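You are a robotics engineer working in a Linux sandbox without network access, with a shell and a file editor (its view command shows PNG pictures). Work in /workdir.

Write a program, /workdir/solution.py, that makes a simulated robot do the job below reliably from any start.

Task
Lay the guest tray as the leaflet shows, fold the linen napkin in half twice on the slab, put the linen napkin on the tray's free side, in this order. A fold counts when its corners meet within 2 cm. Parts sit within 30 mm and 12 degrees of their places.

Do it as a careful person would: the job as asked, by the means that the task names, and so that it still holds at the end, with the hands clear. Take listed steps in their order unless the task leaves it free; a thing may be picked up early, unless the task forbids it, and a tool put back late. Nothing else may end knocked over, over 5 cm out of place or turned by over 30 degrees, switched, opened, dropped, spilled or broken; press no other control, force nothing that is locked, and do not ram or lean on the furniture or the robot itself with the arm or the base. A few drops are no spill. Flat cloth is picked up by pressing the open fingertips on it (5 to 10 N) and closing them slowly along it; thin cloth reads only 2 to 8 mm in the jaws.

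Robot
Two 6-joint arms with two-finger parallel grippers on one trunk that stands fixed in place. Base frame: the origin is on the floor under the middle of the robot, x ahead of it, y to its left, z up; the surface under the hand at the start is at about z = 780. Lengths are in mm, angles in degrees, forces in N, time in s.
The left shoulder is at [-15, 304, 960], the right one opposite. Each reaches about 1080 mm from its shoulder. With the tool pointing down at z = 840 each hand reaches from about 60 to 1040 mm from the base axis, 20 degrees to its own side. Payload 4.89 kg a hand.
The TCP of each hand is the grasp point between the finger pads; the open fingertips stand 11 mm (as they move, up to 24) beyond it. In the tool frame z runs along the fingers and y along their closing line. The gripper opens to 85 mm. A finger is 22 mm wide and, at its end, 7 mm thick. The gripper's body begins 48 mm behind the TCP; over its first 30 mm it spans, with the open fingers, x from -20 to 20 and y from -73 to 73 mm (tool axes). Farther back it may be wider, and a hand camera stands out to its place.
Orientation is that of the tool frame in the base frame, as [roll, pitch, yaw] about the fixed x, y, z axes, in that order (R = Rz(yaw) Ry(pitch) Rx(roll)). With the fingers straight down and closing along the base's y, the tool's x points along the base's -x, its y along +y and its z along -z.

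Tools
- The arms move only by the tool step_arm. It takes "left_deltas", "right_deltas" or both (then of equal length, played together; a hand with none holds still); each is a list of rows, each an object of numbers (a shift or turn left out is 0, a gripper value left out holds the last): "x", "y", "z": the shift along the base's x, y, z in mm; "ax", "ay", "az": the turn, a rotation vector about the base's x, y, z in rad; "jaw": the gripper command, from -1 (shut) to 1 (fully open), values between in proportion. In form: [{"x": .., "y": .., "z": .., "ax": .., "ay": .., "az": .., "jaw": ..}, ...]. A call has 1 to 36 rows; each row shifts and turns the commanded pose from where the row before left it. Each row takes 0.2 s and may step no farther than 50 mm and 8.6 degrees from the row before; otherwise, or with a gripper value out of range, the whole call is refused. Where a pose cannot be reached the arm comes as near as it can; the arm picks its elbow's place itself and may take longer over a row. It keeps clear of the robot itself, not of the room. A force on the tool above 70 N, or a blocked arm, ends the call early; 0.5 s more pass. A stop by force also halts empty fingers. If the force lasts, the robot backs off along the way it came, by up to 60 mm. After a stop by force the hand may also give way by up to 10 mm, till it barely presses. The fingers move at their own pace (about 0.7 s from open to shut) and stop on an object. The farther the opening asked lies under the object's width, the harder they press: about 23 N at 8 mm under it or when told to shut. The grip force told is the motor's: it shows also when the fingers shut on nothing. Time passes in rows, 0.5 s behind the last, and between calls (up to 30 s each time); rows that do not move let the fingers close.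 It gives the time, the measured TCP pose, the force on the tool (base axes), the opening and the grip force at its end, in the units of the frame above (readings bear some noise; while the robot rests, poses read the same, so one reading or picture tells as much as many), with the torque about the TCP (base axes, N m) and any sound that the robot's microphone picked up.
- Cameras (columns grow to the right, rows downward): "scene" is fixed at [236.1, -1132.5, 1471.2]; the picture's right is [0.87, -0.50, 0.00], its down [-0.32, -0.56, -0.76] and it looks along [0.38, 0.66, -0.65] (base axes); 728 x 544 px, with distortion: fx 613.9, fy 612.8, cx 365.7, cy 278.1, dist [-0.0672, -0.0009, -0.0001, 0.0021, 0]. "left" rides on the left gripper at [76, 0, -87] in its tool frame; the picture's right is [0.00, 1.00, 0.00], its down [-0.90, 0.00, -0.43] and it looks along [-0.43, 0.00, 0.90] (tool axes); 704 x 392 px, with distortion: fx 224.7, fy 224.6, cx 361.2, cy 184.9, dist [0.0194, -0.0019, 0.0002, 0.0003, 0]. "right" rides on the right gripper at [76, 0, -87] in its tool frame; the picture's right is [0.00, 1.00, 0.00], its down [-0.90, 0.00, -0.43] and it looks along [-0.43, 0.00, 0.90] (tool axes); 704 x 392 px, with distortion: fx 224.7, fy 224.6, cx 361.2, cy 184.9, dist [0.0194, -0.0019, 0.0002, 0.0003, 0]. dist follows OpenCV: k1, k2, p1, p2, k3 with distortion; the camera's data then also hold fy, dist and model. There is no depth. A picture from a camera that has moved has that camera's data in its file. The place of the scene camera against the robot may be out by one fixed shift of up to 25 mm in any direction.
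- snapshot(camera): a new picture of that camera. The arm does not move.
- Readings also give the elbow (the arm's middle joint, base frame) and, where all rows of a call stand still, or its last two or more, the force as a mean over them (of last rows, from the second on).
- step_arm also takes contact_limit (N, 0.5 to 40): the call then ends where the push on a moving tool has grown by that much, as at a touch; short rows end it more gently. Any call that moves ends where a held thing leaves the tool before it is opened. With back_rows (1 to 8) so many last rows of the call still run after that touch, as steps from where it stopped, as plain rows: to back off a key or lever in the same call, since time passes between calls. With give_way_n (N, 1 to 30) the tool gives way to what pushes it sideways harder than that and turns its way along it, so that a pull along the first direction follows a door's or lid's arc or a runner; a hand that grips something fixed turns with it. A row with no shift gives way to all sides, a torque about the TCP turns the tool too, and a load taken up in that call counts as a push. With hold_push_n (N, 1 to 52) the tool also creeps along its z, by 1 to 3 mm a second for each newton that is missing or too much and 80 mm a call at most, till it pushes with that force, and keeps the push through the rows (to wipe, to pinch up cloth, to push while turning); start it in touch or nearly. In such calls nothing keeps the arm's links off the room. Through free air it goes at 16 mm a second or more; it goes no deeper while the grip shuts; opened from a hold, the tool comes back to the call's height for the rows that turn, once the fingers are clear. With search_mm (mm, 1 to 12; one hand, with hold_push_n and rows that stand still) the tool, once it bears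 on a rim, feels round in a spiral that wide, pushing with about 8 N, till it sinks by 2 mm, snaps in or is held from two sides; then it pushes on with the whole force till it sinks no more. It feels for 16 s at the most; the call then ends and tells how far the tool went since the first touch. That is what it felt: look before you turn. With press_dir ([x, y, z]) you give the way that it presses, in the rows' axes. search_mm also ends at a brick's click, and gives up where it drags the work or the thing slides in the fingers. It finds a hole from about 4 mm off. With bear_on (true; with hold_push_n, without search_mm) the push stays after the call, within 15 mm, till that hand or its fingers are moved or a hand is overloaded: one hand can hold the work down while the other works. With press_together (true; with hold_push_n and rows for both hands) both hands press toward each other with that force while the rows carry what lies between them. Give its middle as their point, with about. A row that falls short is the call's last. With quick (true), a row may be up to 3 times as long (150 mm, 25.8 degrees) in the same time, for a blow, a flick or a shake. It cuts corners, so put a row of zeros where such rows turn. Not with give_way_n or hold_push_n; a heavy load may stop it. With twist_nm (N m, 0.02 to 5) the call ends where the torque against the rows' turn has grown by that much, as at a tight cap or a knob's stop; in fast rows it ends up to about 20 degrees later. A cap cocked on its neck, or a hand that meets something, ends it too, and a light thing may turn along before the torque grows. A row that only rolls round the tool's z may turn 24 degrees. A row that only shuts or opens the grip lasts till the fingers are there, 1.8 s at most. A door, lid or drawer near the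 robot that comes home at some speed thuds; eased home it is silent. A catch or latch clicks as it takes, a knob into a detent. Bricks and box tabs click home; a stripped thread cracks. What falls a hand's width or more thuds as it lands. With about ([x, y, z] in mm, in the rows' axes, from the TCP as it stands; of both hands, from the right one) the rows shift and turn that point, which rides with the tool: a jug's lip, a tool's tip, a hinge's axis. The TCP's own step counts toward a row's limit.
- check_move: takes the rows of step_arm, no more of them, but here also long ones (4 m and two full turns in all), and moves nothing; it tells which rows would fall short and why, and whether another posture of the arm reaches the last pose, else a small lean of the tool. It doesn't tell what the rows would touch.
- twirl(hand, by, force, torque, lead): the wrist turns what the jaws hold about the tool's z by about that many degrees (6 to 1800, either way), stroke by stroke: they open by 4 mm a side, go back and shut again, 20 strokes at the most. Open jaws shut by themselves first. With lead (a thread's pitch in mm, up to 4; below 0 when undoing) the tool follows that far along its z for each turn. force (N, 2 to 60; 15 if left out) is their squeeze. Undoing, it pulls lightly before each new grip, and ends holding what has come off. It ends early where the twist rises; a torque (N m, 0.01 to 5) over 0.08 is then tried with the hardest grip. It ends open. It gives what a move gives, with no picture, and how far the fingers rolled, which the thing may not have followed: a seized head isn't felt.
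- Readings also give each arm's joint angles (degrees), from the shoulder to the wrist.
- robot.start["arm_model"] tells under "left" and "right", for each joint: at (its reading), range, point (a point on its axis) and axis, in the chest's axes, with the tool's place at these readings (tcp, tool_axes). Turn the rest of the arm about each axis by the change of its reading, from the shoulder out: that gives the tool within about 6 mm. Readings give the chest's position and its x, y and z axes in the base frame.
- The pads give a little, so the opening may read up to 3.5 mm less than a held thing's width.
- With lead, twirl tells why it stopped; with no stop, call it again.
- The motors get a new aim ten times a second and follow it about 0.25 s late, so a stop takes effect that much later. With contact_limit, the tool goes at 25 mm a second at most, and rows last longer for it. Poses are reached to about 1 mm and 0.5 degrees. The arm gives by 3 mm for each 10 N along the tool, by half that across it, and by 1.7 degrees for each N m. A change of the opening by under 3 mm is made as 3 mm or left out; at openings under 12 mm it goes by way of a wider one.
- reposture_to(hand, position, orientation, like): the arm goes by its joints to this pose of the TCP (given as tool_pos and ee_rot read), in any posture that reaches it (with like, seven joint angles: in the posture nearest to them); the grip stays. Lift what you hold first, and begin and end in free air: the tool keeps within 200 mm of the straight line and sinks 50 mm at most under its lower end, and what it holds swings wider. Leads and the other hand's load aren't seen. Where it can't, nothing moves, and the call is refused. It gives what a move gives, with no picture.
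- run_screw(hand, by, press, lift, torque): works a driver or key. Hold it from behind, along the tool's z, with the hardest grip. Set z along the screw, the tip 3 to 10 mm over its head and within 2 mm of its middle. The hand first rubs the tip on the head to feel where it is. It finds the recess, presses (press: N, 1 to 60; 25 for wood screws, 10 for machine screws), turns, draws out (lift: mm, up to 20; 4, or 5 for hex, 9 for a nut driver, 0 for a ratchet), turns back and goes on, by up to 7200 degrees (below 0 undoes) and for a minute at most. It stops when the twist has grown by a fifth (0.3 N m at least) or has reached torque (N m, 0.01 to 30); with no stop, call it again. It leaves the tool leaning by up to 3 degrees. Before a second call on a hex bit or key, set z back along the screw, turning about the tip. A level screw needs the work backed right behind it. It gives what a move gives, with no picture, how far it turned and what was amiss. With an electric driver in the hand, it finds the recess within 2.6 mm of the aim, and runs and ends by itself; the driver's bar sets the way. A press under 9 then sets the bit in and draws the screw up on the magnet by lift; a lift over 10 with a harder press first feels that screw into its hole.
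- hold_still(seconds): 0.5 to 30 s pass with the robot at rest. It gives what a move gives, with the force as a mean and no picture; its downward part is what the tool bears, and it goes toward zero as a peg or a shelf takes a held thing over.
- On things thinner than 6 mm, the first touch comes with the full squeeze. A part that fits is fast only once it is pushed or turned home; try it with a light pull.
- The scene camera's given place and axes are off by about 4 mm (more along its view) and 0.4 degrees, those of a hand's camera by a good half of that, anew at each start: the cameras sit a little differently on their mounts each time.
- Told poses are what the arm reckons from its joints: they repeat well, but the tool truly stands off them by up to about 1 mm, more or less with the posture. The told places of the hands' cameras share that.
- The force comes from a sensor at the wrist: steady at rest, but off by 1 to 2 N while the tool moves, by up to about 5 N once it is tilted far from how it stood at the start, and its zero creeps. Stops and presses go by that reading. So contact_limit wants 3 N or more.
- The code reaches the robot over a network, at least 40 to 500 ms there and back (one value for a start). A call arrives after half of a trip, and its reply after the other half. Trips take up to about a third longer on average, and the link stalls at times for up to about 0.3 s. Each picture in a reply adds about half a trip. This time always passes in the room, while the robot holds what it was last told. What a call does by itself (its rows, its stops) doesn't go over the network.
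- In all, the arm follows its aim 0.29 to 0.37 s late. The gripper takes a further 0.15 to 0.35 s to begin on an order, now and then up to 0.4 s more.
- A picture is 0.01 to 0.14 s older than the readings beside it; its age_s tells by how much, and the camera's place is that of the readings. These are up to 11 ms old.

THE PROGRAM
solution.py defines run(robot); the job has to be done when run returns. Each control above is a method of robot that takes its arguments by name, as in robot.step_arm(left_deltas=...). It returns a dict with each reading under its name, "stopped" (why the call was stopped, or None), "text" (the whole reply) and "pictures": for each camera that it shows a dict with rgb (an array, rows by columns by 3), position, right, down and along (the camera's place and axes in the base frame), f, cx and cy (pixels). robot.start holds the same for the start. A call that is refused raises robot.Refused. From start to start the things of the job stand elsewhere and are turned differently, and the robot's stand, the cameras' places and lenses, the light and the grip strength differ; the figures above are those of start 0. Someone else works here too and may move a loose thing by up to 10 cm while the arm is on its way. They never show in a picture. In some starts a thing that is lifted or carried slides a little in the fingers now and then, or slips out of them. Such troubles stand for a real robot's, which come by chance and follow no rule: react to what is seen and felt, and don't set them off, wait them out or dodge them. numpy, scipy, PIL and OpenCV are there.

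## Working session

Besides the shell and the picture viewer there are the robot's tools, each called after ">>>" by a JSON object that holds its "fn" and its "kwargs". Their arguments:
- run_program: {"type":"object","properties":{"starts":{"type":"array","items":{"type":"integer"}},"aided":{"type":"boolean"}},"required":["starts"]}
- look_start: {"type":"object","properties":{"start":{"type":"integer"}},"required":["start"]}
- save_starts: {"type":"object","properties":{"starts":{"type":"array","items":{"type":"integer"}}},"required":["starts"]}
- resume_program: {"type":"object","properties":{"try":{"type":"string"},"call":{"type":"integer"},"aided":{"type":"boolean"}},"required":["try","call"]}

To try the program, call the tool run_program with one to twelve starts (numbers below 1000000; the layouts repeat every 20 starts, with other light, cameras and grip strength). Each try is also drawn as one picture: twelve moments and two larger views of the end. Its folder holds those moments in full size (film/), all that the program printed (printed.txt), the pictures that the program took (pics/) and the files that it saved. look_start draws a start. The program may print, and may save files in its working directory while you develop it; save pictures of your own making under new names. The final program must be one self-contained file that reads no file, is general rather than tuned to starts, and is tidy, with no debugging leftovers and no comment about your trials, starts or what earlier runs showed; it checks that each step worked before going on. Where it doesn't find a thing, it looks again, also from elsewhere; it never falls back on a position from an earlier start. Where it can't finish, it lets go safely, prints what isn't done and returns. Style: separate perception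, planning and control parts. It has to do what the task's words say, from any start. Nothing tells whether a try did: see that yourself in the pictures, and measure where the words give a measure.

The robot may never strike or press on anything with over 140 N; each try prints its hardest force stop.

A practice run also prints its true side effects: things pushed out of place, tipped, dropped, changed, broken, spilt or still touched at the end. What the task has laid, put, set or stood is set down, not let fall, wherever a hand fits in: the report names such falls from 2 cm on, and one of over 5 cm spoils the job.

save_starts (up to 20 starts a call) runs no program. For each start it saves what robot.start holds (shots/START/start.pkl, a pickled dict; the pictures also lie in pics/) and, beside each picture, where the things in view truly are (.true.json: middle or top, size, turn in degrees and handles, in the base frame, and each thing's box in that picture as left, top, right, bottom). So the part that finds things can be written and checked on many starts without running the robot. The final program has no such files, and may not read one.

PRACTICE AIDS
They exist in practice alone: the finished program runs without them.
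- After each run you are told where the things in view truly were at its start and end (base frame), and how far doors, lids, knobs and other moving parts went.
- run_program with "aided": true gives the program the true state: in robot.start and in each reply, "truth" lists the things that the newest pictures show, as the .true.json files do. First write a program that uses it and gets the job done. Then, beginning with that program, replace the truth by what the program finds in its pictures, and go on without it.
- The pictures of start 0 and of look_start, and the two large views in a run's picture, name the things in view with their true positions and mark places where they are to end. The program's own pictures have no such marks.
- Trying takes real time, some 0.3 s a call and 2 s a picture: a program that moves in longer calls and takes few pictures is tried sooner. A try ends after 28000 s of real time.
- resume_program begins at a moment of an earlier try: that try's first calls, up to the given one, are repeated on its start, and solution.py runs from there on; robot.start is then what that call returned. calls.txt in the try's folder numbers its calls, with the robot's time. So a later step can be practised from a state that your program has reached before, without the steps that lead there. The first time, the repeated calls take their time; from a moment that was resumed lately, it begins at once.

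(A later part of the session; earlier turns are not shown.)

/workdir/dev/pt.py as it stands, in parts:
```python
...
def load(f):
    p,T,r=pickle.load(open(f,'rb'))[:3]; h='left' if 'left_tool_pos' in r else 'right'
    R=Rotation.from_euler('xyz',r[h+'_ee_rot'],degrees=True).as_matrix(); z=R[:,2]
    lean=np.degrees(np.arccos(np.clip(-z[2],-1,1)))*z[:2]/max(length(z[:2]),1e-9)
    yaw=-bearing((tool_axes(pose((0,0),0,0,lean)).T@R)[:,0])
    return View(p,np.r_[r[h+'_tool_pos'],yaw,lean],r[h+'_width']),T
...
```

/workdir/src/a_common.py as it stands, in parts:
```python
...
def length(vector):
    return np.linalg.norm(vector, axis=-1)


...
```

```bash
cd /workdir && cat dev/base1.py && cat dev/arms.py && cat dev/fold.py
```

```text
import time, pickle
import numpy as np, cv2
from scipy.spatial.transform import Rotation as Rot

DOWN = np.diag([-1.0, 1.0, -1.0])
UP = np.array([0, 0, 1.0])
CAM = np.array([76., 0, -87])
def ext(w): return np.sqrt(57.5**2 - (w / 2 - 5.5)**2) - 33
def jaw(w): return float(np.clip(w / 42.5 - 1, -1, 1))
def wrap(a, m=360): return (a + m / 2) % m - m / 2
def d2(a): return np.array([np.cos(np.radians(a)), np.sin(np.radians(a))])
def ang(v): return np.degrees(np.arctan2(v[1], v[0]))
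def P(xy, z, yaw=0, lean=(0, 0)): return np.array([xy[0], xy[1], z, yaw, lean[0], lean[1]], float)
def rot(p): return Rot.from_rotvec(np.radians([p[5], -p[4], 0])).as_matrix() @ Rot.from_euler('z', p[3], degrees=True).as_matrix() @ DOWN
def up(p, dz): return p + np.array([0, 0, dz, 0, 0, 0.])
def atz(p, z): return np.r_[p[:2], z, p[3:]]
def thing(T, name): return [t for t in T if t['name'] == name]

class Bot:
    def __init__(s, robot):
        s.r = robot; s.last = robot.start; s.n = 0; s.cmd = {}
        for h in ('left', 'right'): s.cmd[h] = s.meas(h)
    def meas(s, h):
        R = Rot.from_euler('xyz', s.last[h + '_ee_rot'], degrees=True).as_matrix()
        z = R[:, 2]; t = np.degrees(np.arccos(np.clip(-z[2], -1, 1)))
        lean = t * z[:2] / max(np.linalg.norm(z[:2]), 1e-9)
        Y = rot(P((0, 0), 0, 0, lean)).T @ R
        yaw = -ang(Y[:2, 0])
        j = s.last[h + '_joint angles']
        guess = (j[0] - j[6]) * (1 if h == 'right' else -1)
        return np.r_[s.last[h + '_tool_pos'], guess + wrap(yaw - guess), lean]
    def F(s, h): return np.array(s.last.get(h + '_mean force', s.last[h + '_ft_force']))
    def move(s, paths, step=40, turn=8, jaws=None, **k):
        hands = list(paths); cur = {h: s.cmd[h] for h in hands}; rows = {h: [] for h in hands}
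        steps = np.broadcast_to(step, len(paths[hands[0]]))
        for i, st in enumerate(steps):
            n = 1
            for h in hands:
                d = paths[h][i] - cur[h]
                n = max(n, np.linalg.norm(d[:3]) / st, np.linalg.norm(d[3:]) / turn)
            n = int(np.ceil(n - 1e-6))
            for h in hands:
                a, b = cur[h], paths[h][i]
                for j in range(n):
                    p, q = a + (b - a) * j / n, a + (b - a) * (j + 1) / n
                    rows[h].append(dict(zip(('x', 'y', 'z', 'ax', 'ay', 'az'), map(float, np.r_[q[:3] - p[:3], Rot.from_matrix(rot(q) @ rot(p).T).as_rotvec()]))))
                cur[h] = b
        for h, w in (jaws or {}).items(): rows[h][0]['jaw'] = jaw(w)
        for i in range(0, len(rows[hands[0]]), 36):
            s.last = s.r.step_arm(**{h + '_deltas': rows[h][i:i + 36] for h in hands}, **k)
            if s.last['stopped']:
                if 'as was asked' not in s.last['stopped']: print('STOPPED', s.last['stopped'])
                for h in hands: s.cmd[h] = s.meas(h)
                return False
        for h in hands:
            s.cmd[h] = cur[h]
            e = s.meas(h) - cur[h]
            if np.linalg.norm(e[:3]) > 6 or np.linalg.norm(e[3:]) > 4:
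                print('SHORT', h, e.round(1), [l[-90:] for l in s.last['text'].split('\n') if 'reach' in l])
                s.cmd[h] = s.meas(h)
        return True
    def go(s, h, *pts, w=None, **k): return s.move({h: pts}, jaws=None if w is None else {h: w}, **k)
    def grip(s, **ws):
        s.last = s.r.step_arm(**{h + '_deltas': [{'jaw': jaw(w)}] for h, w in ws.items()})
    def snap(s, cam, tag=''):
        r = s.r.snapshot(camera=cam)
        p = r['pictures'][cam]
        s.n += 1
        pickle.dump((p, r.get('truth'), {k: v for k, v in s.last.items() if k.startswith(cam)}), open(f'p{s.n:03d}_{cam}_{tag}.pkl', 'wb'))
        return p, r.get('truth')
    def st(s, h, tag):
        print(tag, s.last['clock'], s.meas(h).round(1), 'F', s.F(h), 'w', s.last[h + '_width'], s.last[h + '_grip_force'])
    def over(s, xy, height, yaw=0, ahead=0.15):
        return P(np.array(xy[:2]) + d2(yaw) * (76 - ahead * height), 780 + height - 87, yaw)
np.set_printoptions(suppress=True, linewidth=200)
def nap(b): return thing(b.last['truth'], 'linen napkin')[0]
def nst(b, tag):
    try:
        n = nap(b); print(tag, b.last['clock'], 'corners', [[int(v) for v in c] for c in n['own_corners']], 'open', n['lies_open'], 'top', n['top_z'])
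    except Exception as e: print(tag, 'no truth')
def pinch(b, grips, w=30, f=7):
    hs = list(grips)
    b.move({h: [atz(b.cmd[h], max(b.cmd[h][2], 880)), atz(grips[h], 880), atz(grips[h], 780 + ext(w) + 6)] for h in hs}, jaws={h: w for h in hs}, step=[40, 40, 20])
    for h in hs:
        ws = [w] * 4 + list(np.arange(w - 5, 10, -5)) + [0] * 3
        b.last = b.r.step_arm(**{h + '_deltas': [{'jaw': jaw(x)} for x in ws]}, hold_push_n=f)
        b.cmd[h] = b.meas(h)
        b.st(h, 'pinched')
HS = ('left', 'right')
def pair(mid, z, span, rel, turn=0, lean=(0, 0)):
    return {h: P(np.array(mid[:2]) + s * span / 2 * d2(90 + turn), z, rel[h] + turn, lean) for h, s in (('left', 1), ('right', -1))}
def both(b, *poses, **k): return b.move({h: [p[h] for p in poses] for h in HS}, **k)
def spread(b, pts, dirs, centre, w=40, inset=15, shake=False):
    g = {h: np.array(pts[h][:2], float) + d2(dirs[h]) * inset for h in HS}
    turn = wrap(ang(g['left'] - g['right']) - 90); span = np.linalg.norm(g['left'] - g['right']); mid = (g['left'] + g['right']) / 2
    rel = {h: wrap(dirs[h] + 90 - turn / 2, 180) - turn / 2 for h in HS}
    side = np.sign((d2(dirs['left']) + d2(dirs['right'])) @ d2(turn))
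    print('spread turn', turn, 'span', span, rel, 'side', side)
    pinch(b, pair(mid, 0, span, rel, turn), w)
    span = min(span, 200)
    top = np.array(centre) + [side * 110, 0]
    both(b, pair(mid, 900, span, rel, turn), *[pair(mid + (top - mid) * t, 900 + 180 * min(1, 2 * t), span, rel, turn * (1 - t)) for t in np.linspace(.2, 1, 5)], step=30)
    nst(b, 'lifted'); f0 = {h: b.F(h) for h in HS}
    both(b, pair(top, 1080, 360, rel), step=1.5, contact_limit=3.5)
    span = b.meas('left')[1] - b.meas('right')[1]
    print('stretched', span, [(b.F(h) - f0[h]).round(1) for h in HS], [b.last[h + '_width'] for h in HS]); nst(b, 'str')
    span -= 8
    both(b, pair(top, 1080, span, rel), pair(top, 1045, span, rel), pair(top - [side * 235, 0], 815, span, rel), pair(top - [side * 255, 0], 808, span, rel), step=25)
    nst(b, 'laid')
    b.grip(left=w, right=w)
    b.move({h: [atz(b.cmd[h], 900)] for h in HS}); nst(b, 'free')
def view(b, centre, tag='view'):
    b.move({'right': [atz(b.cmd['right'], 950), P((380, -250), 1000)], 'left': [atz(b.cmd['left'], 950), b.over(centre, 420, 0, 0.2)]}, jaws={'left': 85})
    p, T = b.snap('left', tag); b.last['truth'] = T; nst(b, tag)
def arc(p0, p1, lean=30, n=10, rise=0.85):
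    d = p1[:2] - p0[:2]; r = np.linalg.norm(d) / 2; u = d / (2 * r); out = []
    for t in np.linspace(0, np.pi, n + 1)[1:]:
        s = (1 - np.cos(t)) / 2
        p = p0 + (p1 - p0) * s
        p[2] += rise * r * np.sin(t); p[4:] = -u * lean * s
        p[:2] += u * 24 * np.sin(np.radians(lean * s)); p[2] -= 24 * (1 - np.cos(np.radians(lean * s)))
        out.append(p)
    return out
def corners(b): return np.array(nap(b)['own_corners'])[:, :2]
def pinch2(b, grips, w=40, f=7):
    hs = list(grips)
    b.move({h: [atz(b.cmd[h], max(b.cmd[h][2], 880)), atz(grips[h], 880), atz(grips[h], 780 + ext(w) + 5)] for h in hs}, jaws={h: w for h in hs}, step=[40, 40, 20])
    ws = [w] * 2 + list(np.arange(w - 7, 11, -7)) + [0] * 2
    b.last = b.r.step_arm(**{h + '_deltas': [{'jaw': jaw(x)} for x in ws] for h in hs}, hold_push_n=f)
    print([l for l in b.last['text'].split('\n') if not l.startswith(('left', 'right', 'chest'))], [b.last[h + '_width'] for h in hs])
    for h in hs: b.cmd[h] = b.meas(h)
    b.grip(**{h: 0 for h in hs})
    for h in hs: b.st(h, 'pinched')
def drape(p, u, high, reach, lean=40, end=10):
    """poses from pinch p: up, then forward along u and down"""
    out = []
    for s, z, l in ((-0.0, high, 0), (30, high - 2, 0.1), (reach * 0.5, high * 0.6, 0.5), (reach * 0.85, end + 15, 0.9), (reach, end, 1)):
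        q = p.copy(); a = np.radians(lean * l)
        q[4:] = -u * lean * l; q[:2] += u * (s + 24 * np.sin(a)); q[2] = 781 + z + 24 * np.cos(a)
        out.append(q)
    return out
def touch(b, h, p, z0=786, f=3):
    b.go(h, atz(b.cmd[h], max(b.cmd[h][2], 850)), atz(p, 850), atz(p, z0 + 24), w=0)
    b.go(h, atz(p, 798), step=1.0, contact_limit=f)
    b.st(h, 'touch')
import os
def variant():
    for i in range(1000):
        try:
            os.close(os.open(f'/workdir/tmp/v/{i}', os.O_CREAT | os.O_EXCL)); return i
        except FileExistsError: pass
def push(b, h, f, rows, **k):
    b.last = b.r.step_arm(**{h + '_deltas': rows}, hold_push_n=f, **k); b.cmd[h] = b.meas(h)
def iron(b, h, c, a, inside=45, w=70, f=5):
    p = P(np.array(c) - d2(a) * inside, 808, wrap(a + 90, 180))
    b.go(h, atz(b.cmd[h], max(b.cmd[h][2], 850)), atz(p, 850), p, w=0)
    push(b, h, f, [{}] * 4 + [{'jaw': jaw(x)} for x in np.arange(14, w + 1, 7)] + [{}] * 5)
    b.st(h, 'ironed'); nst(b, 'ironed')
    b.go(h, atz(b.cmd[h], 850)); nst(b, 'after')
def held(b, hs):
    C = np.array(nap(b)['own_corners'])
    for h in hs:
        p = b.meas(h); q = (C - p[:3]) @ rot(p)
        print('   held', h, b.last[h + '_width'], [(i, v.round().tolist()) for i, v in enumerate(q) if np.linalg.norm(v) < 60])
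def pinch3(b, grips, w=40, f=7):
    hs = list(grips)
    b.move({h: [atz(b.cmd[h], max(b.cmd[h][2], 860)), atz(grips[h], 860), atz(grips[h], 780 + ext(w) + 4)] for h in hs}, jaws={h: w for h in hs}, step=[40, 40, 20])
    ws = [w] * 5 + list(np.arange(w - 6, 11, -6)) + [0] * 5
    b.last = b.r.step_arm(**{h + '_deltas': [{'jaw': jaw(x)} for x in ws] for h in hs}, hold_push_n=f)
    for h in hs: b.cmd[h] = b.meas(h)
    b.move({h: [up(b.cmd[h], 1)] * 4 for h in hs}, jaws={h: 0 for h in hs})
    print('pinched', [(b.last[h + '_width'], b.last[h + '_grip_force']) for h in hs])
def iron2(b, spots, inside=45, w=70, f=5):
    g = {h: P(np.array(c) - d2(a) * inside, 808, b.cmd[h][3] + wrap(a + 90 - b.cmd[h][3], 180)) for h, (c, a) in spots.items()}
    b.move({h: [atz(b.cmd[h], max(b.cmd[h][2], 850)), atz(p, 850), p] for h, p in g.items()}, jaws={h: 0 for h in g})
    b.last = b.r.step_arm(**{h + '_deltas': [{}] * 4 + [{'jaw': jaw(x)} for x in np.arange(14, w + 1, 7)] + [{}] * 4 for h in g}, hold_push_n=f)
    for h in g: b.cmd[h] = b.meas(h)
    b.move({h: [atz(b.cmd[h], 850)] for h in g}); nst(b, 'ironed')
def arc2(p0, p1, n=10, rise=0.8):
    r = np.linalg.norm(p1[:2] - p0[:2]) / 2; out = []
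    for t in np.linspace(0, np.pi, n + 1)[1:]:
        p = p0 + (p1 - p0) * (1 - np.cos(t)) / 2; p[2] += rise * r * np.sin(t); out.append(p)
    return out
def close(b, c, tag, h='left', height=230):
    o = 'right' if h == 'left' else 'left'
    b.move({o: [atz(b.cmd[o], 950), P((400, -250 if o == 'right' else 550), 1000)], h: [atz(b.cmd[h], 950), b.over(c, height, 0, 0.2)]}, jaws={h: 85})
    p, T = b.snap(h, tag); b.last['truth'] = T; nst(b, tag)
GRIPPER_BALLS = np.array([(0, 0, 8, 17), (0, 22, -22, 22), (0, -22, -22, 22), (0, 45, -50, 22), (0, -45, -50, 22), (0, 48, -80, 24), (0, -48, -80, 24),
    (0, 0, -75, 30), (0, 0, -115, 40), (50, 0, -100, 22), (80, 0, -97, 28), (-38, 0, -100, 24), (0, 0, -160, 44), (0, 0, -200, 44), (0, 0, -245, 50)], float)
def arm_shape(h, p):
    """balls (x, y, z, r) that cover the arm, and the margin to the limits of its reach"""
    side = 1 if h == 'left' else -1
    R = rot(p); base = np.array([60, 420 * side, 960.]); p5 = p[:3] - 242 * R[:, 2]
    rho = np.linalg.norm(p5[:2] - base[:2])
    heading = ang(p5 - base) + side * np.degrees(np.arcsin(min(1, 134 / max(rho, 1))))
    f = np.r_[d2(heading), 0]; n = np.r_[d2(heading + 90), 0]
    w = np.cross(R[:, 2], n); w /= np.linalg.norm(w)
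    p4 = p5 - 100 * w
    a, z = (p4 - base) @ f, p4[2] - 960; D = np.hypot(a, z)
    rise = np.arctan2(z, a) + np.arccos(np.clip((425**2 + D**2 - 392**2) / (2 * 425 * D), -1, 1))
    elbow = base + 425 * (np.cos(rise) * f + np.sin(rise) * UP); out = side * n
    links = [(base - 138 * out, elbow - 138 * out, 58), (elbow - 7 * out, p4 + 127 * out, 48), (p4 + 127 * out, p4, 46), (p4, p5, 46)]
    balls = [np.c_[np.linspace(s, e, 2 + int(np.linalg.norm(e - s) / 45)), np.full(2 + int(np.linalg.norm(e - s) / 45), r)] for s, e, r in links]
    balls.append(np.c_[p[:3] + GRIPPER_BALLS[:, :3] @ R.T, GRIPPER_BALLS[:, 3]])
    return np.vstack(balls), min(805 - D, D - 250, 3 * (170 - abs(heading - p[3])))
def gap(A, B): return (np.linalg.norm(A[:, None, :3] - B[None, :, :3], axis=2) - A[:, 3, None] - B[None, :, 3]).min()
def tip_pose(xy, z, yaw, lean=(0, 0), w=0):
    p = P(xy, z, yaw, lean); p[:3] -= rot(p)[:, 2] * (24 if w < 12 else ext(w)); return p
def two(mid, z, span, phi, splay=0, pitch=(0, 0), w=0):
    return {h: tip_pose(np.array(mid[:2]) + s * span / 2 * d2(phi), z, phi - 90 - 90 * s, -s * splay * d2(phi) + pitch, w) for h, s in (('left', 1), ('right', -1))}
def room(g):
    (A, a), (B, b) = arm_shape('left', g['left']), arm_shape('right', g['right'])
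    return gap(A, B), a, b
def lift_fold(b, mid, span, phi, end, phi1, side, splay=0, w=40, f=7, pitch=25, hands=HS, high=150, press=0, hang=115, custom=None):
    """end: where the crease is to lie; side: +1 travel along d2(phi1 - 90)"""
    def at(xy, z, ph, pit=(0, 0), w=0):
        g = two(xy, z, span, ph, splay, np.array(pit), w)
        if custom: g = {h: tip_pose(np.array(xy[:2]) + o * d2(ph), z, ph + dy, -sp * d2(ph) + np.array(pit), w) for h, (o, dy, sp) in custom.items()}
        return {h: g[h] for h in hands}
    g = at(mid, 780, phi, w=w)
    pinch3(b, g, w, f)
    d = side * d2(phi1 - 90); s0 = np.array(end) - d * 150
    path = [at(mid, 781 + high, phi)] + [at(np.array(mid) + (s0 - 25 * d - mid) * t, 781 + high, phi + (phi1 - phi) * t) for t in (.33, .67, 1)]
    b.move({h: [p[h] for p in path] for h in hands}, step=25); nst(b, 'hang')
    print('w', [b.last[h + '_width'] for h in hands])
    path = [at(s0 + d * s, 781 + z * hang / 115, phi1, -d * pitch * l) for s, z, l in ((0, 117, 0), (50, 103, .1), (100, 68, .5), (135, 28, .9), (150, 5 + 7 * pitch / 40, 1))]
    if len(hands) == 2: print('room', np.min([room(p) for p in path], 0).round())
    b.move({h: [p[h] for p in path] for h in hands}, step=20); nst(b, 'laid')
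    keep = {h: b.cmd[h].copy() for h in hands}
    b.grip(**{h: 30 for h in hands}); nst(b, 'open')
    path = [at(np.array(end), 815, phi1, -d * pitch), at(np.array(end), 860, phi1)]
    b.move({h: [p[h] for p in path] for h in hands}); nst(b, 'free')
    return keep
def spread_of(b):
    C = np.array(nap(b)['own_corners']); return np.linalg.norm(C[:, None] - C[None], axis=2).round()
def far(b, c, tag, h='left', height=300):
    o = 'right' if h == 'left' else 'left'
    b.go(o, P((420, -100 if o == 'right' else 550), 1000, b.cmd[o][3]))
    b.go(h, atz(b.cmd[h], 950), b.over(c, height, 0, 0.2), w=85)
    p, T = b.snap(h, tag); b.last['truth'] = T; nst(b, tag)
def wide_pinch(b, mid, span, phi, splay, w=82, f=9, rate=4):
    both(b, {h: atz(b.cmd[h], max(b.cmd[h][2], 880)) for h in HS}, two(mid, 870, span + 40, phi, splay, w=w), two(mid, 835, span, phi, splay, w=w), two(mid, 785, span, phi, splay, w=w), step=[40, 40, 40, 20], jaws={h: w for h in HS})
    ws = [w] * 5 + list(np.arange(w - rate, 13, -rate)) + [0] * 5
    b.last = b.r.step_arm(**{h + '_deltas': [{'jaw': jaw(x)} for x in ws] for h in HS}, hold_push_n=f)
    for h in HS: b.cmd[h] = up(b.meas(h), -0.3 * f)
    b.move({h: [up(b.cmd[h], 2)] * 4 for h in HS}, jaws={h: 0 for h in HS})
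    print('pinched', b.last['clock'], [(b.last[h + '_width'], b.last[h + '_grip_force']) for h in HS]); nst(b, 'pinched')
def hang_lay(b, mid, span, phi, splay, end, phi1, side, pitch, hang=100, z0=781, high=150, low=5):
    d = side * d2(phi1 - 90); s0 = np.array(end) - d * 1.28 * hang
    path = [two(mid, 781 + high, span, phi, splay)] + [two(np.array(mid) + (s0 - 15 * d - mid) * t, 781 + high, span, phi + (phi1 - phi) * t, splay) for t in (.33, .67, 1)]
    r = np.min([room(p) for p in path], 0)
    both(b, *path, step=25); nst(b, 'hang')
    path = [two(s0 + d * s * hang, z0 + z * hang + (low + 7 * pitch / 40) * (l == 1), span, phi1, splay, -d * pitch * l) for s, z, l in ((0, 1.02, 0), (.43, .9, .1), (.87, .59, .5), (1.17, .25, .9), (1.28, 0, 1))]
    print('room', r.round(), np.min([room(p) for p in path], 0).round(), [b.last[h + '_width'] for h in HS])
    both(b, *path, step=20); nst(b, 'laid')
    b.grip(left=26, right=26); nst(b, 'open')
    both(b, two(np.array(end) + d * 30 * np.tan(np.radians(pitch)), z0 + 45, span, phi1, splay, -d * pitch), two(np.array(end) + d * 30 * np.tan(np.radians(pitch)), 900, span + 40, phi1, splay)); nst(b, 'free')
def one_pinch(b, h, xy, yaw, w, f=9, rate=4):
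    p = tip_pose(xy, 785, yaw, w=w)
    b.go(h, atz(b.cmd[h], max(b.cmd[h][2], 880)), atz(p, 880), p, step=[40, 40, 20], w=w)
    ws = [w] * 5 + list(np.arange(w - rate, 13, -rate)) + [0] * 5
    b.last = b.r.step_arm(**{h + '_deltas': [{'jaw': jaw(x)} for x in ws]}, hold_push_n=f)
    b.cmd[h] = up(b.meas(h), -0.3 * f)
    b.go(h, *[up(b.cmd[h], 3)] * 4, w=0)
    print('pinched', b.last['clock'], b.last[h + '_width'], b.last[h + '_grip_force']); nst(b, 'pinched')
def cone_lay(b, h, xy, yaw, crest, end, turn, d, tilt, hang=160, z0=781, pitch=15, extra=0):
    """crest: direction from the pinch along the new crease"""
    s0 = np.array(end) - d * (1.4 * hang + extra); c1 = d2(crest + turn)
    b.go(h, tip_pose(xy, 840, yaw, -d2(crest) * tilt * .3), tip_pose(xy + d2(crest) * 50, 920, yaw, -d2(crest) * tilt * .8), tip_pose(xy + d2(crest) * 60, 781 + hang + 45, yaw, -d2(crest) * tilt),
         tip_pose(s0 - 15 * d, 781 + hang + 45, yaw + turn, -c1 * tilt), step=25)
    nst(b, 'hang'); print(b.cmd[h].round(), b.last[h + '_width'])
    path = []
    for s, z, l in ((0, 1.02, 0), (.45, .92, .1), (.9, .62, .5), (1.25, .25, .9), (1.4, 0.06, 1)):
        path.append(tip_pose(s0 + d * (s * hang + extra * min(1, s / .9)), z0 + z * hang, yaw + turn + tilt * l * np.sign(np.cross(np.r_[c1, 0], np.r_[-d, 0])[2]), -c1 * tilt * (1 - l) - d * pitch * l))
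    print('reach', min(arm_shape(h, p)[1] for p in path))
    b.go(h, *path, step=20); nst(b, 'laid')
    b.grip(**{h: 26}); b.go(h, up(b.cmd[h], 40), atz(b.cmd[h], 900)); nst(b, 'free')
def pose_from(tip, z, x, ref):
    z = z / np.linalg.norm(z); R = np.c_[x, np.cross(z, x), z]
    lean = np.degrees(np.arccos(np.clip(-z[2], -1, 1))) * z[:2] / max(np.linalg.norm(z[:2]), 1e-9)
    Y = rot(P((0, 0), 0, 0, lean)).T @ R
    return np.r_[tip - 24 * z, ref + wrap(-ang(Y[:2, 0]) - ref), lean]
def pair3(right_tip, e, z0, span, splay, phi):
    c, s = np.cos(np.radians(splay)), np.sin(np.radians(splay))
    return {'left': pose_from(right_tip + span * e, z0 * c - e * s, e * c + z0 * s, phi - 180), 'right': pose_from(right_tip, z0 * c + e * s, -e * c + z0 * s, phi)}
def d3(a): return np.r_[d2(a), 0]
def tilt_paths(K, span, phi, splay, tau, side, depth=92, pitch=25, drag=28, z0=781):
    """left hand at the spine; K: where the corners come together"""
    T = d3(phi); d = side * d3(phi - 90); K = np.r_[K[:2], z0]; t = np.radians(tau)
    lift = []
    for u in (0.06, .2, .4, .6, .8, 1):
        a = t * min(1, 1.5 * u); e = np.cos(a) * T + np.sin(a) * UP; g = np.sin(a) * T - np.cos(a) * UP
        lift.append(pair3(K + 15 * e - depth * u * g + UP * 25 * u, e, g, span, splay, phi))
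    lay = []
    for th, s in ((0, -.3), (0, 0), (22, .25), (45, .5), (65, .7), (80, .88), (90, 1)):
        U = np.sin(np.radians(th)) * d + np.cos(np.radians(th)) * UP
        e = np.cos(t) * T + np.sin(t) * U; g = np.sin(t) * T - np.cos(t) * U
        low = -UP + e * e[2]; low /= np.linalg.norm(low)
        z = low + (g - low) * (pitch / 80); z /= np.linalg.norm(z)
        lay.append(pair3(K + d * drag * s + 15 * e - depth * g + UP * (25 if s < 0 else 2 + (3 + 7 * pitch / 40) * th / 90), e, z, span, splay, phi))
    return lift, lay
def retreat(b, hs, dist=45):
    b.move({h: [np.r_[b.cmd[h][:3] - rot(b.cmd[h])[:, 2] * dist, b.cmd[h][3:]], np.r_[b.cmd[h][:3] - rot(b.cmd[h])[:, 2] * dist * 2.2, b.cmd[h][3:]]] for h in hs})
```

```bash
cd /workdir && cat dev/e3.py && cat dev/pt.py && cat dev/d1.py && cat tmp/t2.py && cat dev/c1.py dev/c2.py
```

```text
def cur(b, name, near):
    return min(thing(b.last['truth'], name), key=lambda t: np.linalg.norm(np.array(t['centre'][:2]) - near[:2]))
def show(b, name, near):
    t = cur(b, name, near)
    print('      ', name, t['centre'], t['yaw'], t['tilt'], t['foot_top_z'])
def carry(b, h, t, plan, w0, w1, lift, back=0):
    name = t['name']; hi = 895
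    while True:
        p0, p1 = plan(t)
        bk0 = np.r_[-rot(p0)[:, 2] * back, 0, 0, 0]; bk1 = np.r_[-rot(p1)[:, 2] * back, 0, 0, 0]
        b.go(h, atz(b.cmd[h], max(hi + 20, b.cmd[h][2])), atz(p0 + bk0, hi + 20), atz(p0 + bk0, hi), w=w0)
        b.snap(h, 'pre_' + name.replace(' ', '_'))
        t2 = cur(b, name, np.array(t['centre']))
        if np.linalg.norm(np.subtract(t2['centre'], t['centre'])) < 3: break
        print('MOVED', t2); t = t2
    b.go(h, up(p0 + bk0, 0 if back else 10), p0, step=[25, 8])
    b.st(h, 'at'); show(b, name, p0)
    b.grip(**{h: 0})
    b.st(h, 'shut'); show(b, name, p0)
    b.go(h, up(p0, lift), step=20)
    b.st(h, 'lift'); show(b, name, p0)
    b.go(h, up(p1, lift), up(p1, 8), step=30)
    b.go(h, up(p1, -8), step=2, contact_limit=4)
    b.st(h, 'down'); show(b, name, p1)
    b.grip(**{h: w1})
    b.go(h, b.cmd[h] + bk1, atz(p1 + bk1, hi), step=25)
    b.st(h, 'away'); show(b, name, p1)
    return cur(b, name, p1)
def run(robot):
    b = Bot(robot)
    T = robot.start['truth']
    tr = thing(T, 'guest tray')[0]
    ty = wrap(tr['yaw'] + 90, 180)
    def at(u, v): return np.array(tr['centre'][:2]) + d2(ty - 90) * u + d2(ty) * v
    PL, PR = P((400, 450), 1050), P((400, -550), 1050)
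    b.move({'left': [PL], 'right': [b.over((600, -600), 450, -90, 0.2)]})
    b.snap('right', 'survey')
    for y in (-300, 0):
        b.go('right', b.over((600, y), 450, -90, 0.2)); b.snap('right', 'survey')
    b.go('right', b.over(tr['centre'], 400)); b.snap('right', 'tray')
    T = b.last['truth']
    cups = sorted(thing(T, 'teacup'), key=lambda t: -t['centre'][1])
    for c, u in zip(cups, (-97, 31)):
        def plan(c):
            c0 = np.array(c['centre'][:2]) - 13.5 * d2(c['yaw'])
            turn = wrap(ty + 90 - c['yaw']); y1 = ty + (90 if turn > 0 else -90); side = ty + 180
            return P(c0 + 45 * d2(side - turn), 845, y1 - turn, -7 * d2(side - turn)), P(at(u, 85) + 45 * d2(side), 848, y1, -7 * d2(side))
        carry(b, 'right', c, plan, 26, 20, 75)
    def plan(c):
        turn = wrap(ty - 90 - c['yaw'])
        return P(c['centre'], 828, ty + 40 - turn), P(at(126, 89), 831, ty + 40)
    carry(b, 'right', thing(T, 'creamer')[0], plan, 70, 64, 40)
    b.go('right', atz(b.cmd['right'], 950), PR)
    def plan(c):
        p = P((0, 75), 799, 0, (0, -50)); R = rot(p)
        p[:3] += R[:, 2] * (13 - 24) - R[:, 1] * 5
        return p + np.r_[c['centre'][:2], 0, 0, 0, 0], p + np.r_[at(88, -53), 8, 0, 0, 0]
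    s = carry(b, 'left', thing(T, 'tea saucer')[0], plan, 22, 22, 50, back=22)
    b.go('left', atz(b.cmd['left'], 950), PL)
    b.go('right', b.over(s['centre'], 220)); b.snap('right', 'saucer')
    for name, z in (('wrapped tea cake', 6), ('wrapped rice cake', 28)):
        def plan(c):
            turn = wrap(ty - 90 - c['yaw'])
            return P(c['centre'], 808, ty - turn), P(s['centre'], 808 + z, ty)
        carry(b, 'right', thing(T, name)[0], plan, 56, 52, 70)
    b.go('right', b.over(tr['centre'], 350)); b.snap('right', 'tray')
    print('last call done')
import pickle,glob,time,sys
exec(open('/workdir/src/a_common.py').read()+open('/workdir/src/b_perception.py').read()+open('/workdir/src/c_cloth_view.py').read())
np.set_printoptions(precision=1,suppress=True,linewidth=220)
NAME={'tray':'guest tray','cup':'teacup','creamer':'creamer','saucer':'tea saucer','tea cake':'wrapped tea cake','rice cake':'wrapped rice cake','leaflet':'leaflet'}
def load(f):
    p,T,r=pickle.load(open(f,'rb'))[:3]; h='left' if 'left_tool_pos' in r else 'right'
    R=Rotation.from_euler('xyz',r[h+'_ee_rot'],degrees=True).as_matrix(); z=R[:,2]
    lean=np.degrees(np.arccos(np.clip(-z[2],-1,1)))*z[:2]/max(length(z[:2]),1e-9)
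    yaw=-bearing((tool_axes(pose((0,0),0,0,lean)).T@R)[:,0])
    return View(p,np.r_[r[h+'_tool_pos'],yaw,lean],r[h+'_width']),T
def truth(T,kind):
    out=[]
    for t in T:
        if t['name']!=NAME[kind]: continue
        c=np.array(t['centre'][:2]); y=t['yaw']
        if kind=='cup': c=c-13.5*towards(y)
        if kind=='creamer': y-=90
        if kind=='leaflet': c=c-96*towards(y+90)
        out.append(Thing(kind,c,y,t['foot_top_z'][0]))
    return out
def err(f,ts):
    if not ts: return f'{f.xy} ? s{f.score:.2f}'
    t=min(ts,key=lambda t:length(t.xy-f.xy)); a=wrap(f.turn-t.turn,360 if f.kind in('cup','creamer') else 180)
    return f'({f.xy[0]-t.xy[0]:.0f},{f.xy[1]-t.xy[1]:.0f}|{a:.0f})s{f.score:.2f}'
def draw(v,c,H,sc,sil=None,T=None,text='',marks=()):
    g=np.arange(-H,H,sc); X=at_height(c+np.stack(np.meshgrid(-g,-g,indexing='ij'),-1),782.)
    im=np.ascontiguousarray(cv2.remap(v.picture['rgb'],v.pixels(X),None,cv2.INTER_CUBIC)[:,:,::-1])
    px=lambda p:(int((c[1]+H-p[1])/sc),int((c[0]+H-p[0])/sc))
    if sil is not None:
        for p in sil.border[::3]: cv2.circle(im,px(p),0,(255,80,0))
        for i in sil.vertices(): cv2.circle(im,px(sil.border[i]),2,(0,255,255))
    for t in T or []:
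        for i,k in enumerate(t.get('own_corners',[]) if t['name']=='linen napkin' else []):
            cv2.circle(im,px(k),3,(0,0,255),1); cv2.putText(im,f'{i}:{int(k[2]-780)}',px(k),0,0.35,(255,0,255))
    for m in marks: cv2.drawMarker(im,px(m),(255,255,255),cv2.MARKER_CROSS,8)
    cv2.putText(im,text,(3,12),0,0.4,(0,255,255)); return im
def sheet(ims,cols,f='/workdir/tmp/a.png'):
    while len(ims)%cols: ims.append(ims[0]*0)
    cv2.imwrite(f,np.vstack([np.hstack(ims[i:i+cols]) for i in range(0,len(ims),cols)]))
def run(robot):
    b = Bot(robot); T = {}
    def look(tag, h='right'):
        for t in b.snap(h, tag)[1]: T.setdefault(t['name'], []).append(t) if all(np.linalg.norm(np.subtract(t.get('centre', [0]), u.get('centre', [0]))) > 110 for u in T.get(t['name'], [])) else None
    b.move({'left': [P((400, 500), 1100)], 'right': [atz(b.cmd['right'], 1143), b.over((580, -720), 450, -90, 0.2)]})
    look('survey')
    for y in (-380, -40):
        b.go('right', b.over((580, y), 450, -90, 0.2)); look('survey')
    tr = np.array(T['guest tray'][0]['centre'])
    b.go('right', b.over(tr, 400, 0, 0.17)); look('tray')
    b.go('right', P(tr[:2] + [90, 20], 1120, 0, (45, 0))); look('leaflet')
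    for name, hgt in (('tea saucer', 260), ('teacup', 260), ('wrapped rice cake', 230), ('creamer', 230), ('linen napkin', 340)):
        for t in sorted(T[name], key=lambda t: -t['centre'][1]):
            p = b.over(t['centre'], hgt, 0, 0.3 if name != 'linen napkin' else 0.15)
            if name == 'tea saucer' and p[0] < 330: p[0] = 330
            b.go('right', atz(b.cmd['right'], max(1000, b.cmd['right'][2])), atz(p, max(1000, p[2])), p); look(name.replace(' ', '_'))
    b.go('right', atz(b.cmd['right'], 1100), P((400, -500), 1100))
    b.go('left', b.over((560, tr[1] + 420), 420, 0, 0.17)); look('work', 'left')
exec(open('dev/pt.py').read())
ims=[]
for f in sorted(glob.glob('runs/040*/p011*'))+sorted(glob.glob('runs/009*/p*.pkl'))[-1:]+sorted(glob.glob('runs/01[015]*/p*.pkl'))[:8]+glob.glob('runs/039*/p*.pkl')+sorted(glob.glob('runs/031*/p*.pkl'))[-1:]:
    v,T=load(f); n=[t for t in T if t['name']=='linen napkin']
    if not n: continue
    c=np.array(n[0]['centre'][:2]); tr=truth(T,'tray')
    av=(lambda xy:(abs(tr[0].local(xy))<[225,160]).all(-1)) if tr and '031' not in f else None
    s=napkin_silhouette(v,c,230,783 if '031' in f else SLAB,av)
    ims.append(draw(v,c,195,1.5,s,T,f[5:16]+(f' {s.area/265**2:.2f} {s.whole}' if s else '')))
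sheet(ims,6)
for f in sorted(glob.glob('runs/040*/p012*')):
    v,T=load(f); tr=truth(T,'tray')[0]; sl=[t for t in T if t['name']=='slab']
    print(round(slab_edge(v,tr.point(-420,0))), tr.xy, end='; ')
def run(robot):
    b = Bot(robot)
    b.last['truth'] = b.snap('left', 'flat')[1]
    def stroke(h, c, a, dz):
        touch(b, h, P(np.array(c) - d2(a) * 55, 0, wrap(a + 90, 180)))
        p = up(b.cmd[h], dz)
        b.go(h, p, p + np.r_[d2(a) * 70, 0, 0, 0, 0], step=8); b.st(h, 'stroked'); nst(b, 'stroked')
        b.go(h, atz(b.cmd[h], 850)); nst(b, 'after')
    touch(b, 'left', P((587, 290), 0, -90), f=5)
    stroke('right', (718, 68), -40, 0)
    b.go('left', atz(b.cmd['left'], 850))
    touch(b, 'right', P((587, 100), 0, 90), f=5)
    stroke('left', (718, 330), 40, 3)
    stroke('left', (458, 330), 140, 1)
    view(b, (587, 200), 'fold0')
    b.go('left', P((700, 400), 880, -90, (0, -45)), P((700, 345), 835, -90, (0, -45))); b.snap('left', 'side')
    b.go('left', P((700, 400), 900, -90, (0, -45)), P((600, 350), 900, -90))
    nst(b, 'later')
def run(robot):
    b = Bot(robot); v = variant(); print('variant', v)
    b.last['truth'] = b.snap('left', 'flat')[1]
    C = corners(b); e = d2(100); L = C[np.argsort(C @ e)]; A, B = L[:2].mean(0), L[2:].mean(0)
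    phi = ang(B - A) - 90; mid = (A + B) / 2 + d2(phi) * 66
    if v == 0:
        w, tau = 60, 45
        wide_pinch(b, mid, 100, phi, 11, w=w)
        K = np.array([440, 170.]); m1 = K + d2(75) * 65
        both(b, *[two(mid + (m1 - mid) * t, 786, 100, phi + (75 - phi) * t, 11) for t in (0, .25, .5, .75, 1)], step=20); nst(b, 'turned')
        lift, lay = tilt_paths(K, 100, 75, 11, tau, 1, depth=130 - w / 2 + 3, drag=110)
        both(b, *lift, lay[0], step=20); nst(b, 'hang')
        both(b, *lay[1:3], step=20); nst(b, 'swept')
        both(b, *lay[3:], step=20); nst(b, 'laid')
        b.grip(left=26, right=26); retreat(b, HS); nst(b, 'free')
    else:
        sp = (A + B) / 2 + d2(phi) * 122
        one_pinch(b, 'left', sp, phi, 82)
        cone_lay(b, 'left', sp, phi, phi + 180, (560, 60), -phi, np.array([0, -1.]), 35, extra=70)
    far(b, (590, 150), 'fold2'); print(spread_of(b))
```

View /workdir/start0/pics/000_scene.png

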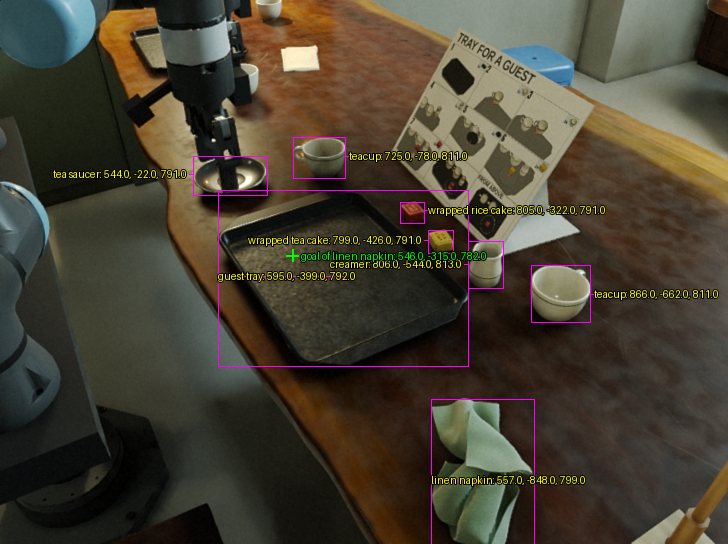

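```bash
cd /workdir && sed -i 's/^    v,T=load(f); n=\[t for t in T if t\[.name.\]==.linen napkin.\]/    try: v,T=load(f)\n    except KeyError: continue\n    n=[t for t in T if t["name"]=="linen napkin"]/' tmp/t2.py && python tmp/t2.py
```

```text
424 [ 595. -400.]; 440 [ 400. -260.]; 469 [ 437. -347.]; 540 [ 500. -210.]; 428 [ 600. -310.]; 390 [ 555. -353.]; 476 [ 465. -247.]; 390 [ 550. -260.]; 431 [ 603. -409.]; 555 [ 536. -309.]; 390 [ 551. -388.]; 169 [ 517. -289.]; 
```

View /workdir/tmp/a.png

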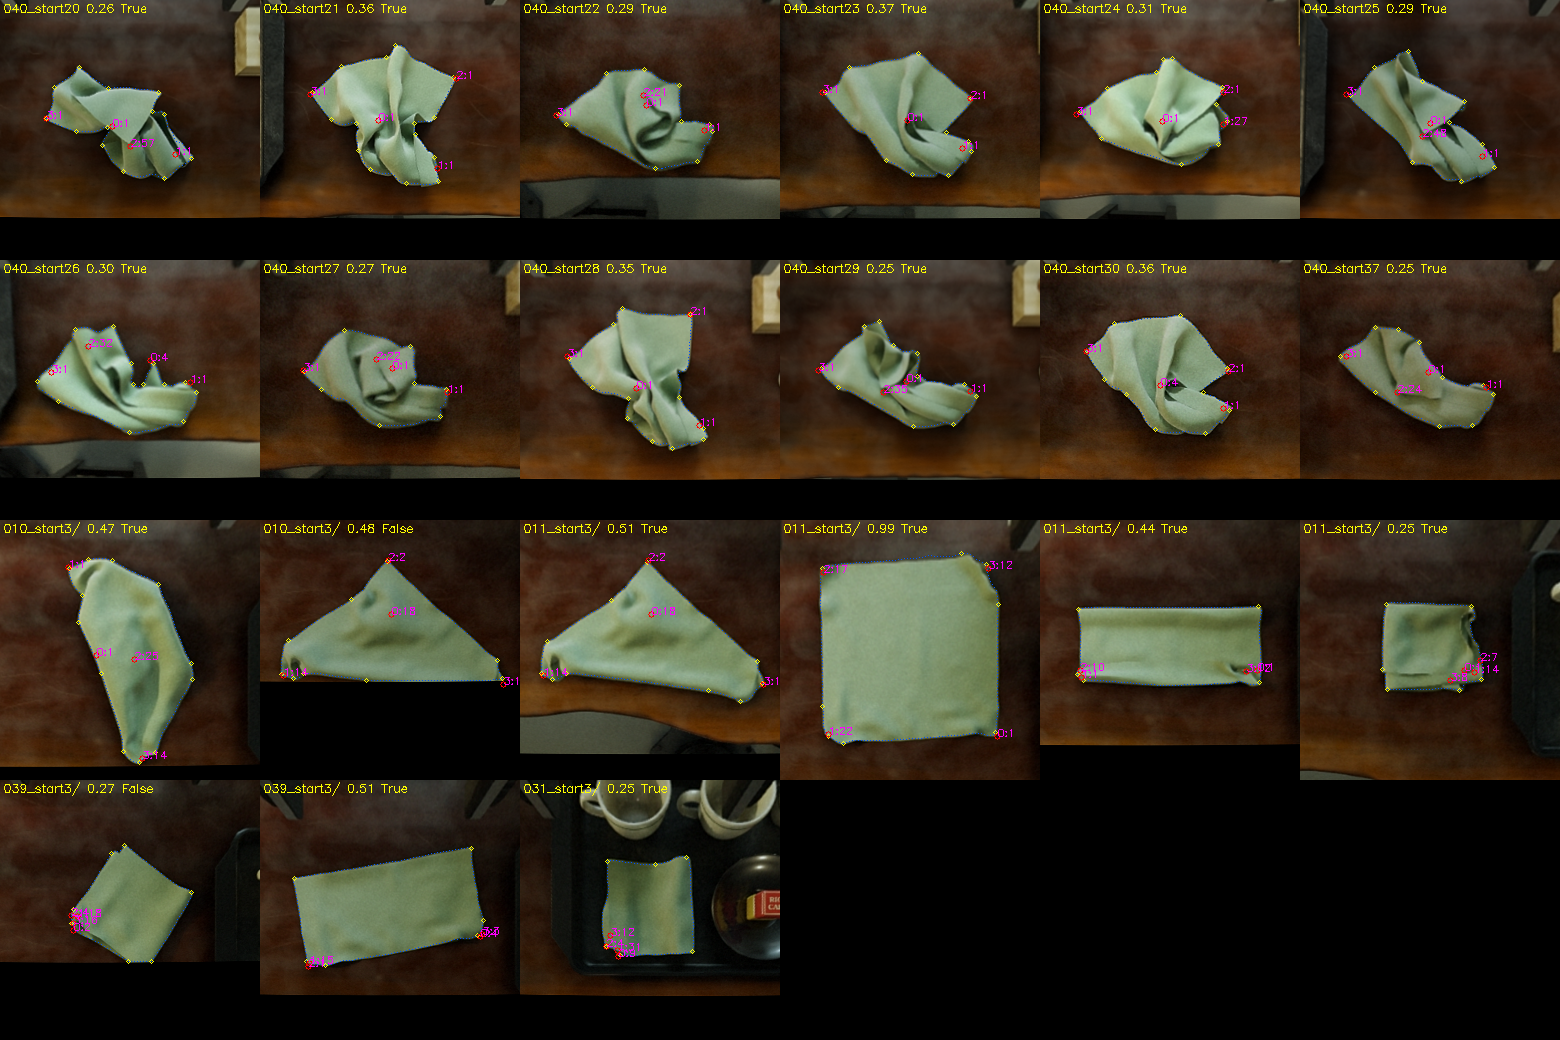

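```bash
cd /workdir && cat > tmp/t3.py <<'E'
exec(open('dev/pt.py').read())
for d in sorted(glob.glob('runs/*')):
    fs=sorted(glob.glob(d+'/p*.pkl')); last={}
    if len(fs)<5: continue
    out=[]
    for f in fs:
        T=pickle.load(open(f,'rb'))[1] or []
        for t in T:
            if 'centre' not in t or t['name']=='linen napkin' and '040' not in d: continue
            c=np.array(t['centre'][:2]); L=last.setdefault(t['name'],[])
            j=[i for i,q in enumerate(L) if length(q-c)<115]
            if not j: L.append(c)
            elif length(L[j[0]]-c)>6: out.append((f.split('/')[-1][:22],t['name'],(c-L[j[0]]).round().tolist())); L[j[0]]=c
    print(d,out)
E
python tmp/t3.py; ls runs/040_start20; python - <<'E'
import pickle
s=pickle.load(open('/workdir/shots/0/start.pkl','rb')); print([k for k in s]); 
import glob,numpy as np
for i in range(20):
    s=pickle.load(open(f'/workdir/shots/{i}/start.pkl','rb')); print(i,s['left_tool_pos'],s['right_tool_pos'],s['left_ee_rot'],s['right_ee_rot'])
E
```

```text
runs/003_start3 [('p011_linen_napkin.pkl', 'tower post', [0.0, 55.0]), ('p011_linen_napkin.pkl', 'tower post', [0.0, -55.0])]
runs/004_start3 []
runs/005_start3 [('p003_held.pkl', 'teacup', [3.0, 8.0]), ('p007_held.pkl', 'tower post', [0.0, -55.0]), ('p008_left.pkl', 'tower post', [0.0, 55.0]), ('p008_left.pkl', 'tower post', [0.0, -55.0]), ('p013_.pkl', 'tower post', [0.0, 55.0]), ('p013_.pkl', 'tower post', [0.0, -55.0])]
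runs/006_start1 [('p005_right_pre_teacup.', 'teacup', [43.0, 31.0]), ('p007_right_pre_teacup.', 'tower post', [0.0, -55.0]), ('p009_left_pre_tea_sauc', 'tower post', [0.0, 55.0]), ('p009_left_pre_tea_sauc', 'tower post', [0.0, -55.0])]
runs/006_start3 [('p001_right_survey.pkl', 'tower post', [0.0, -55.0]), ('p008_left_pre_tea_sauc', 'tower post', [0.0, 55.0]), ('p008_left_pre_tea_sauc', 'tower post', [0.0, -55.0])]
runs/006_start8 [('p006_right_pre_teacup.', 'tower post', [0.0, -55.0]), ('p007_right_pre_creamer', 'creamer', [-4.0, -96.0]), ('p008_right_pre_creamer', 'tower post', [0.0, 55.0]), ('p009_right_pre_creamer', 'tower post', [0.0, -55.0])]
runs/007_start3 [('p001_right_heap.pkl', 'tower post', [0.0, -55.0])]
runs/008_start3 [('p001_right_pre.pkl', 'tower post', [0.0, -55.0]), ('p002_right_up_10_40_90', 'tower post', [0.0, 55.0]), ('p002_right_up_10_40_90', 'tower post', [0.0, -55.0]), ('p003_right_up_20_40_90', 'tower post', [0.0, 55.0]), ('p003_right_up_20_40_90', 'tower post', [0.0, -55.0]), ('p004_right_up_30_40_90', 'tower post', [0.0, 55.0]), ('p004_right_up_30_40_90', 'tower post', [0.0, -55.0]), ('p005_right_up_30_30_0.', 'tower post', [0.0, 55.0]), ('p005_right_up_30_30_0.', 'tower post', [0.0, -55.0]), ('p006_right_up_35_50_0.', 'tower post', [0.0, 55.0]), ('p006_right_up_35_50_0.', 'tower post', [0.0, -55.0]), ('p007_right_up_45_60_0.', 'tower post', [0.0, 55.0]), ('p007_right_up_45_60_0.', 'tower post', [0.0, -55.0])]
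runs/009_start3 [('p001_right_pre.pkl', 'tower post', [0.0, -55.0])]
runs/011_start3 []
runs/012_start3 []
runs/013_start3 []
runs/019_start3 []
runs/020_start3 []
runs/040_start20 [('p011_right_linen_napki', 'tower post', [0.0, -55.0])]
runs/040_start21 [('p008_right_teacup.pkl', 'tower post', [0.0, -55.0]), ('p011_right_linen_napki', 'tower post', [0.0, 55.0]), ('p011_right_linen_napki', 'tower post', [0.0, -55.0])]
runs/040_start22 [('p011_right_linen_napki', 'tower post', [0.0, -55.0])]
runs/040_start23 [('p008_right_teacup.pkl', 'tower post', [0.0, -55.0]), ('p011_right_linen_napki', 'tower post', [0.0, 55.0]), ('p011_right_linen_napki', 'tower post', [0.0, -55.0])]
runs/040_start24 [('p011_right_linen_napki', 'tower post', [0.0, -55.0])]
runs/040_start25 [('p008_right_teacup.pkl', 'tower post', [0.0, -55.0]), ('p011_right_linen_napki', 'tower post', [0.0, 55.0]), ('p011_right_linen_napki', 'tower post', [0.0, -55.0])]
runs/040_start26 [('p008_right_teacup.pkl', 'tower post', [0.0, -55.0]), ('p011_right_linen_napki', 'tower post', [0.0, 55.0]), ('p011_right_linen_napki', 'tower post', [0.0, -55.0])]
runs/040_start27 [('p011_right_linen_napki', 'tower post', [0.0, -55.0])]
runs/040_start28 [('p008_right_teacup.pkl', 'tower post', [0.0, -55.0]), ('p011_right_linen_napki', 'tower post', [0.0, 55.0]), ('p011_right_linen_napki', 'tower post', [0.0, -55.0])]
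runs/040_start29 [('p008_right_teacup.pkl', 'tower post', [0.0, -55.0]), ('p011_right_linen_napki', 'tower post', [0.0, 55.0]), ('p011_right_linen_napki', 'tower post', [0.0, -55.0])]
runs/040_start30 [('p008_right_teacup.pkl', 'tower post', [0.0, -55.0]), ('p011_right_linen_napki', 'tower post', [0.0, 55.0]), ('p011_right_linen_napki', 'tower post', [0.0, -55.0])]
runs/040_start37 [('p011_right_linen_napki', 'tower post', [0.0, -55.0])]
calls.txt
film
film.png
p001_right_survey.pkl
p002_right_survey.pkl
p003_right_survey.pkl
p004_right_tray.pkl
p005_right_leaflet.pkl
p006_right_tea_saucer.pkl
p007_right_teacup.pkl
p008_right_teacup.pkl
p009_right_wrapped_rice_cake.pkl
p010_right_creamer.pkl
p011_right_linen_napkin.pkl
p012_left_work.pkl
pics
printed.txt
solution.py
['stopped', 'text', 'clock', 'left_tool_pos', 'left_ee_rot', 'left_ft_force', 'left_torque', 'left_width', 'left_grip_force', 'left_joint angles', 'left_elbow', 'right_tool_pos', 'right_ee_rot', 'right_ft_force', 'right_torque', 'right_width', 'right_grip_force', 'right_joint angles', 'right_elbow', 'chest position', 'chest axes', 'pictures', 'arm_model']
0 [557.1, -64.1, 1046.3] [412.4, -435.1, 1059.5] [180.0, 0.0, 180.0] [180.0, 0.0, 180.0]
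1 [474.2, -8.3, 1104.4] [417.6, -578.9, 1047.5] [-180.0, 0.0, 180.0] [-179.9, 0.1, 180.0]
2 [560.1, -14.3, 1018.8] [408.5, -436.4, 1080.4] [-180.0, 0.0, -180.0] [-180.0, 0.1, 180.0]
3 [560.0, 19.1, 1043.8] [475.9, -513.0, 1098.5] [180.0, -0.1, 180.0] [-179.9, 0.1, 180.0]
4 [474.8, -13.0, 1097.3] [424.0, -468.8, 1077.1] [179.9, -0.1, -179.8] [-180.0, -0.1, -179.8]
5 [434.5, 440.5, 1126.6] [384.0, -488.8, 1090.9] [180.0, 0.0, -180.0] [180.0, 0.0, 179.9]
6 [556.9, -60.9, 1061.6] [436.0, -513.6, 1050.2] [-180.0, 0.0, 179.9] [-179.9, 0.0, 180.0]
7 [474.5, 1.1, 1118.5] [518.8, -524.2, 1118.7] [-180.0, 0.0, -180.0] [-180.0, 0.0, -180.0]
8 [556.7, -64.3, 1087.6] [491.0, -581.3, 1045.3] [-180.0, 0.0, -180.0] [-179.8, 0.0, 180.0]
9 [380.6, -74.5, 1099.3] [446.3, -504.5, 1125.2] [180.0, 0.0, 179.9] [-179.9, 0.0, -179.9]
10 [557.1, -62.4, 1058.6] [370.7, -553.2, 1023.2] [180.0, 0.1, 180.0] [-179.9, 0.0, 180.0]
11 [469.8, -65.6, 1102.8] [432.9, -488.7, 1034.1] [-180.0, 0.0, 180.0] [179.9, 0.0, -179.8]
12 [560.2, -22.3, 1028.1] [421.5, -461.6, 1102.3] [-180.0, 0.0, 180.0] [-180.0, 0.0, 180.0]
13 [382.3, -67.5, 1116.1] [474.6, -510.1, 1101.7] [180.0, 0.0, 180.0] [-179.9, 0.1, -179.9]
14 [560.5, -8.1, 1079.6] [477.1, -549.2, 1121.8] [179.9, 0.0, -179.8] [-180.0, 0.1, 180.0]
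15 [560.0, -27.6, 1091.3] [465.1, -603.2, 1119.0] [-180.0, 0.0, -180.0] [180.0, 0.0, 180.0]
16 [469.4, -68.9, 1114.0] [496.7, -544.7, 1057.7] [-180.0, 0.0, -180.0] [180.0, 0.1, -180.0]
17 [558.6, -44.9, 1052.5] [418.3, -512.0, 1020.9] [-180.0, 0.0, -180.0] [-179.9, 0.1, 180.0]
18 [555.2, -76.9, 1068.9] [350.8, -528.4, 1085.4] [-180.0, 0.0, -180.0] [180.0, 0.0, -180.0]
19 [557.4, -60.0, 1024.7] [415.4, -630.7, 1062.1] [-180.0, 0.0, 180.0] [-180.0, 0.0, 180.0]
```

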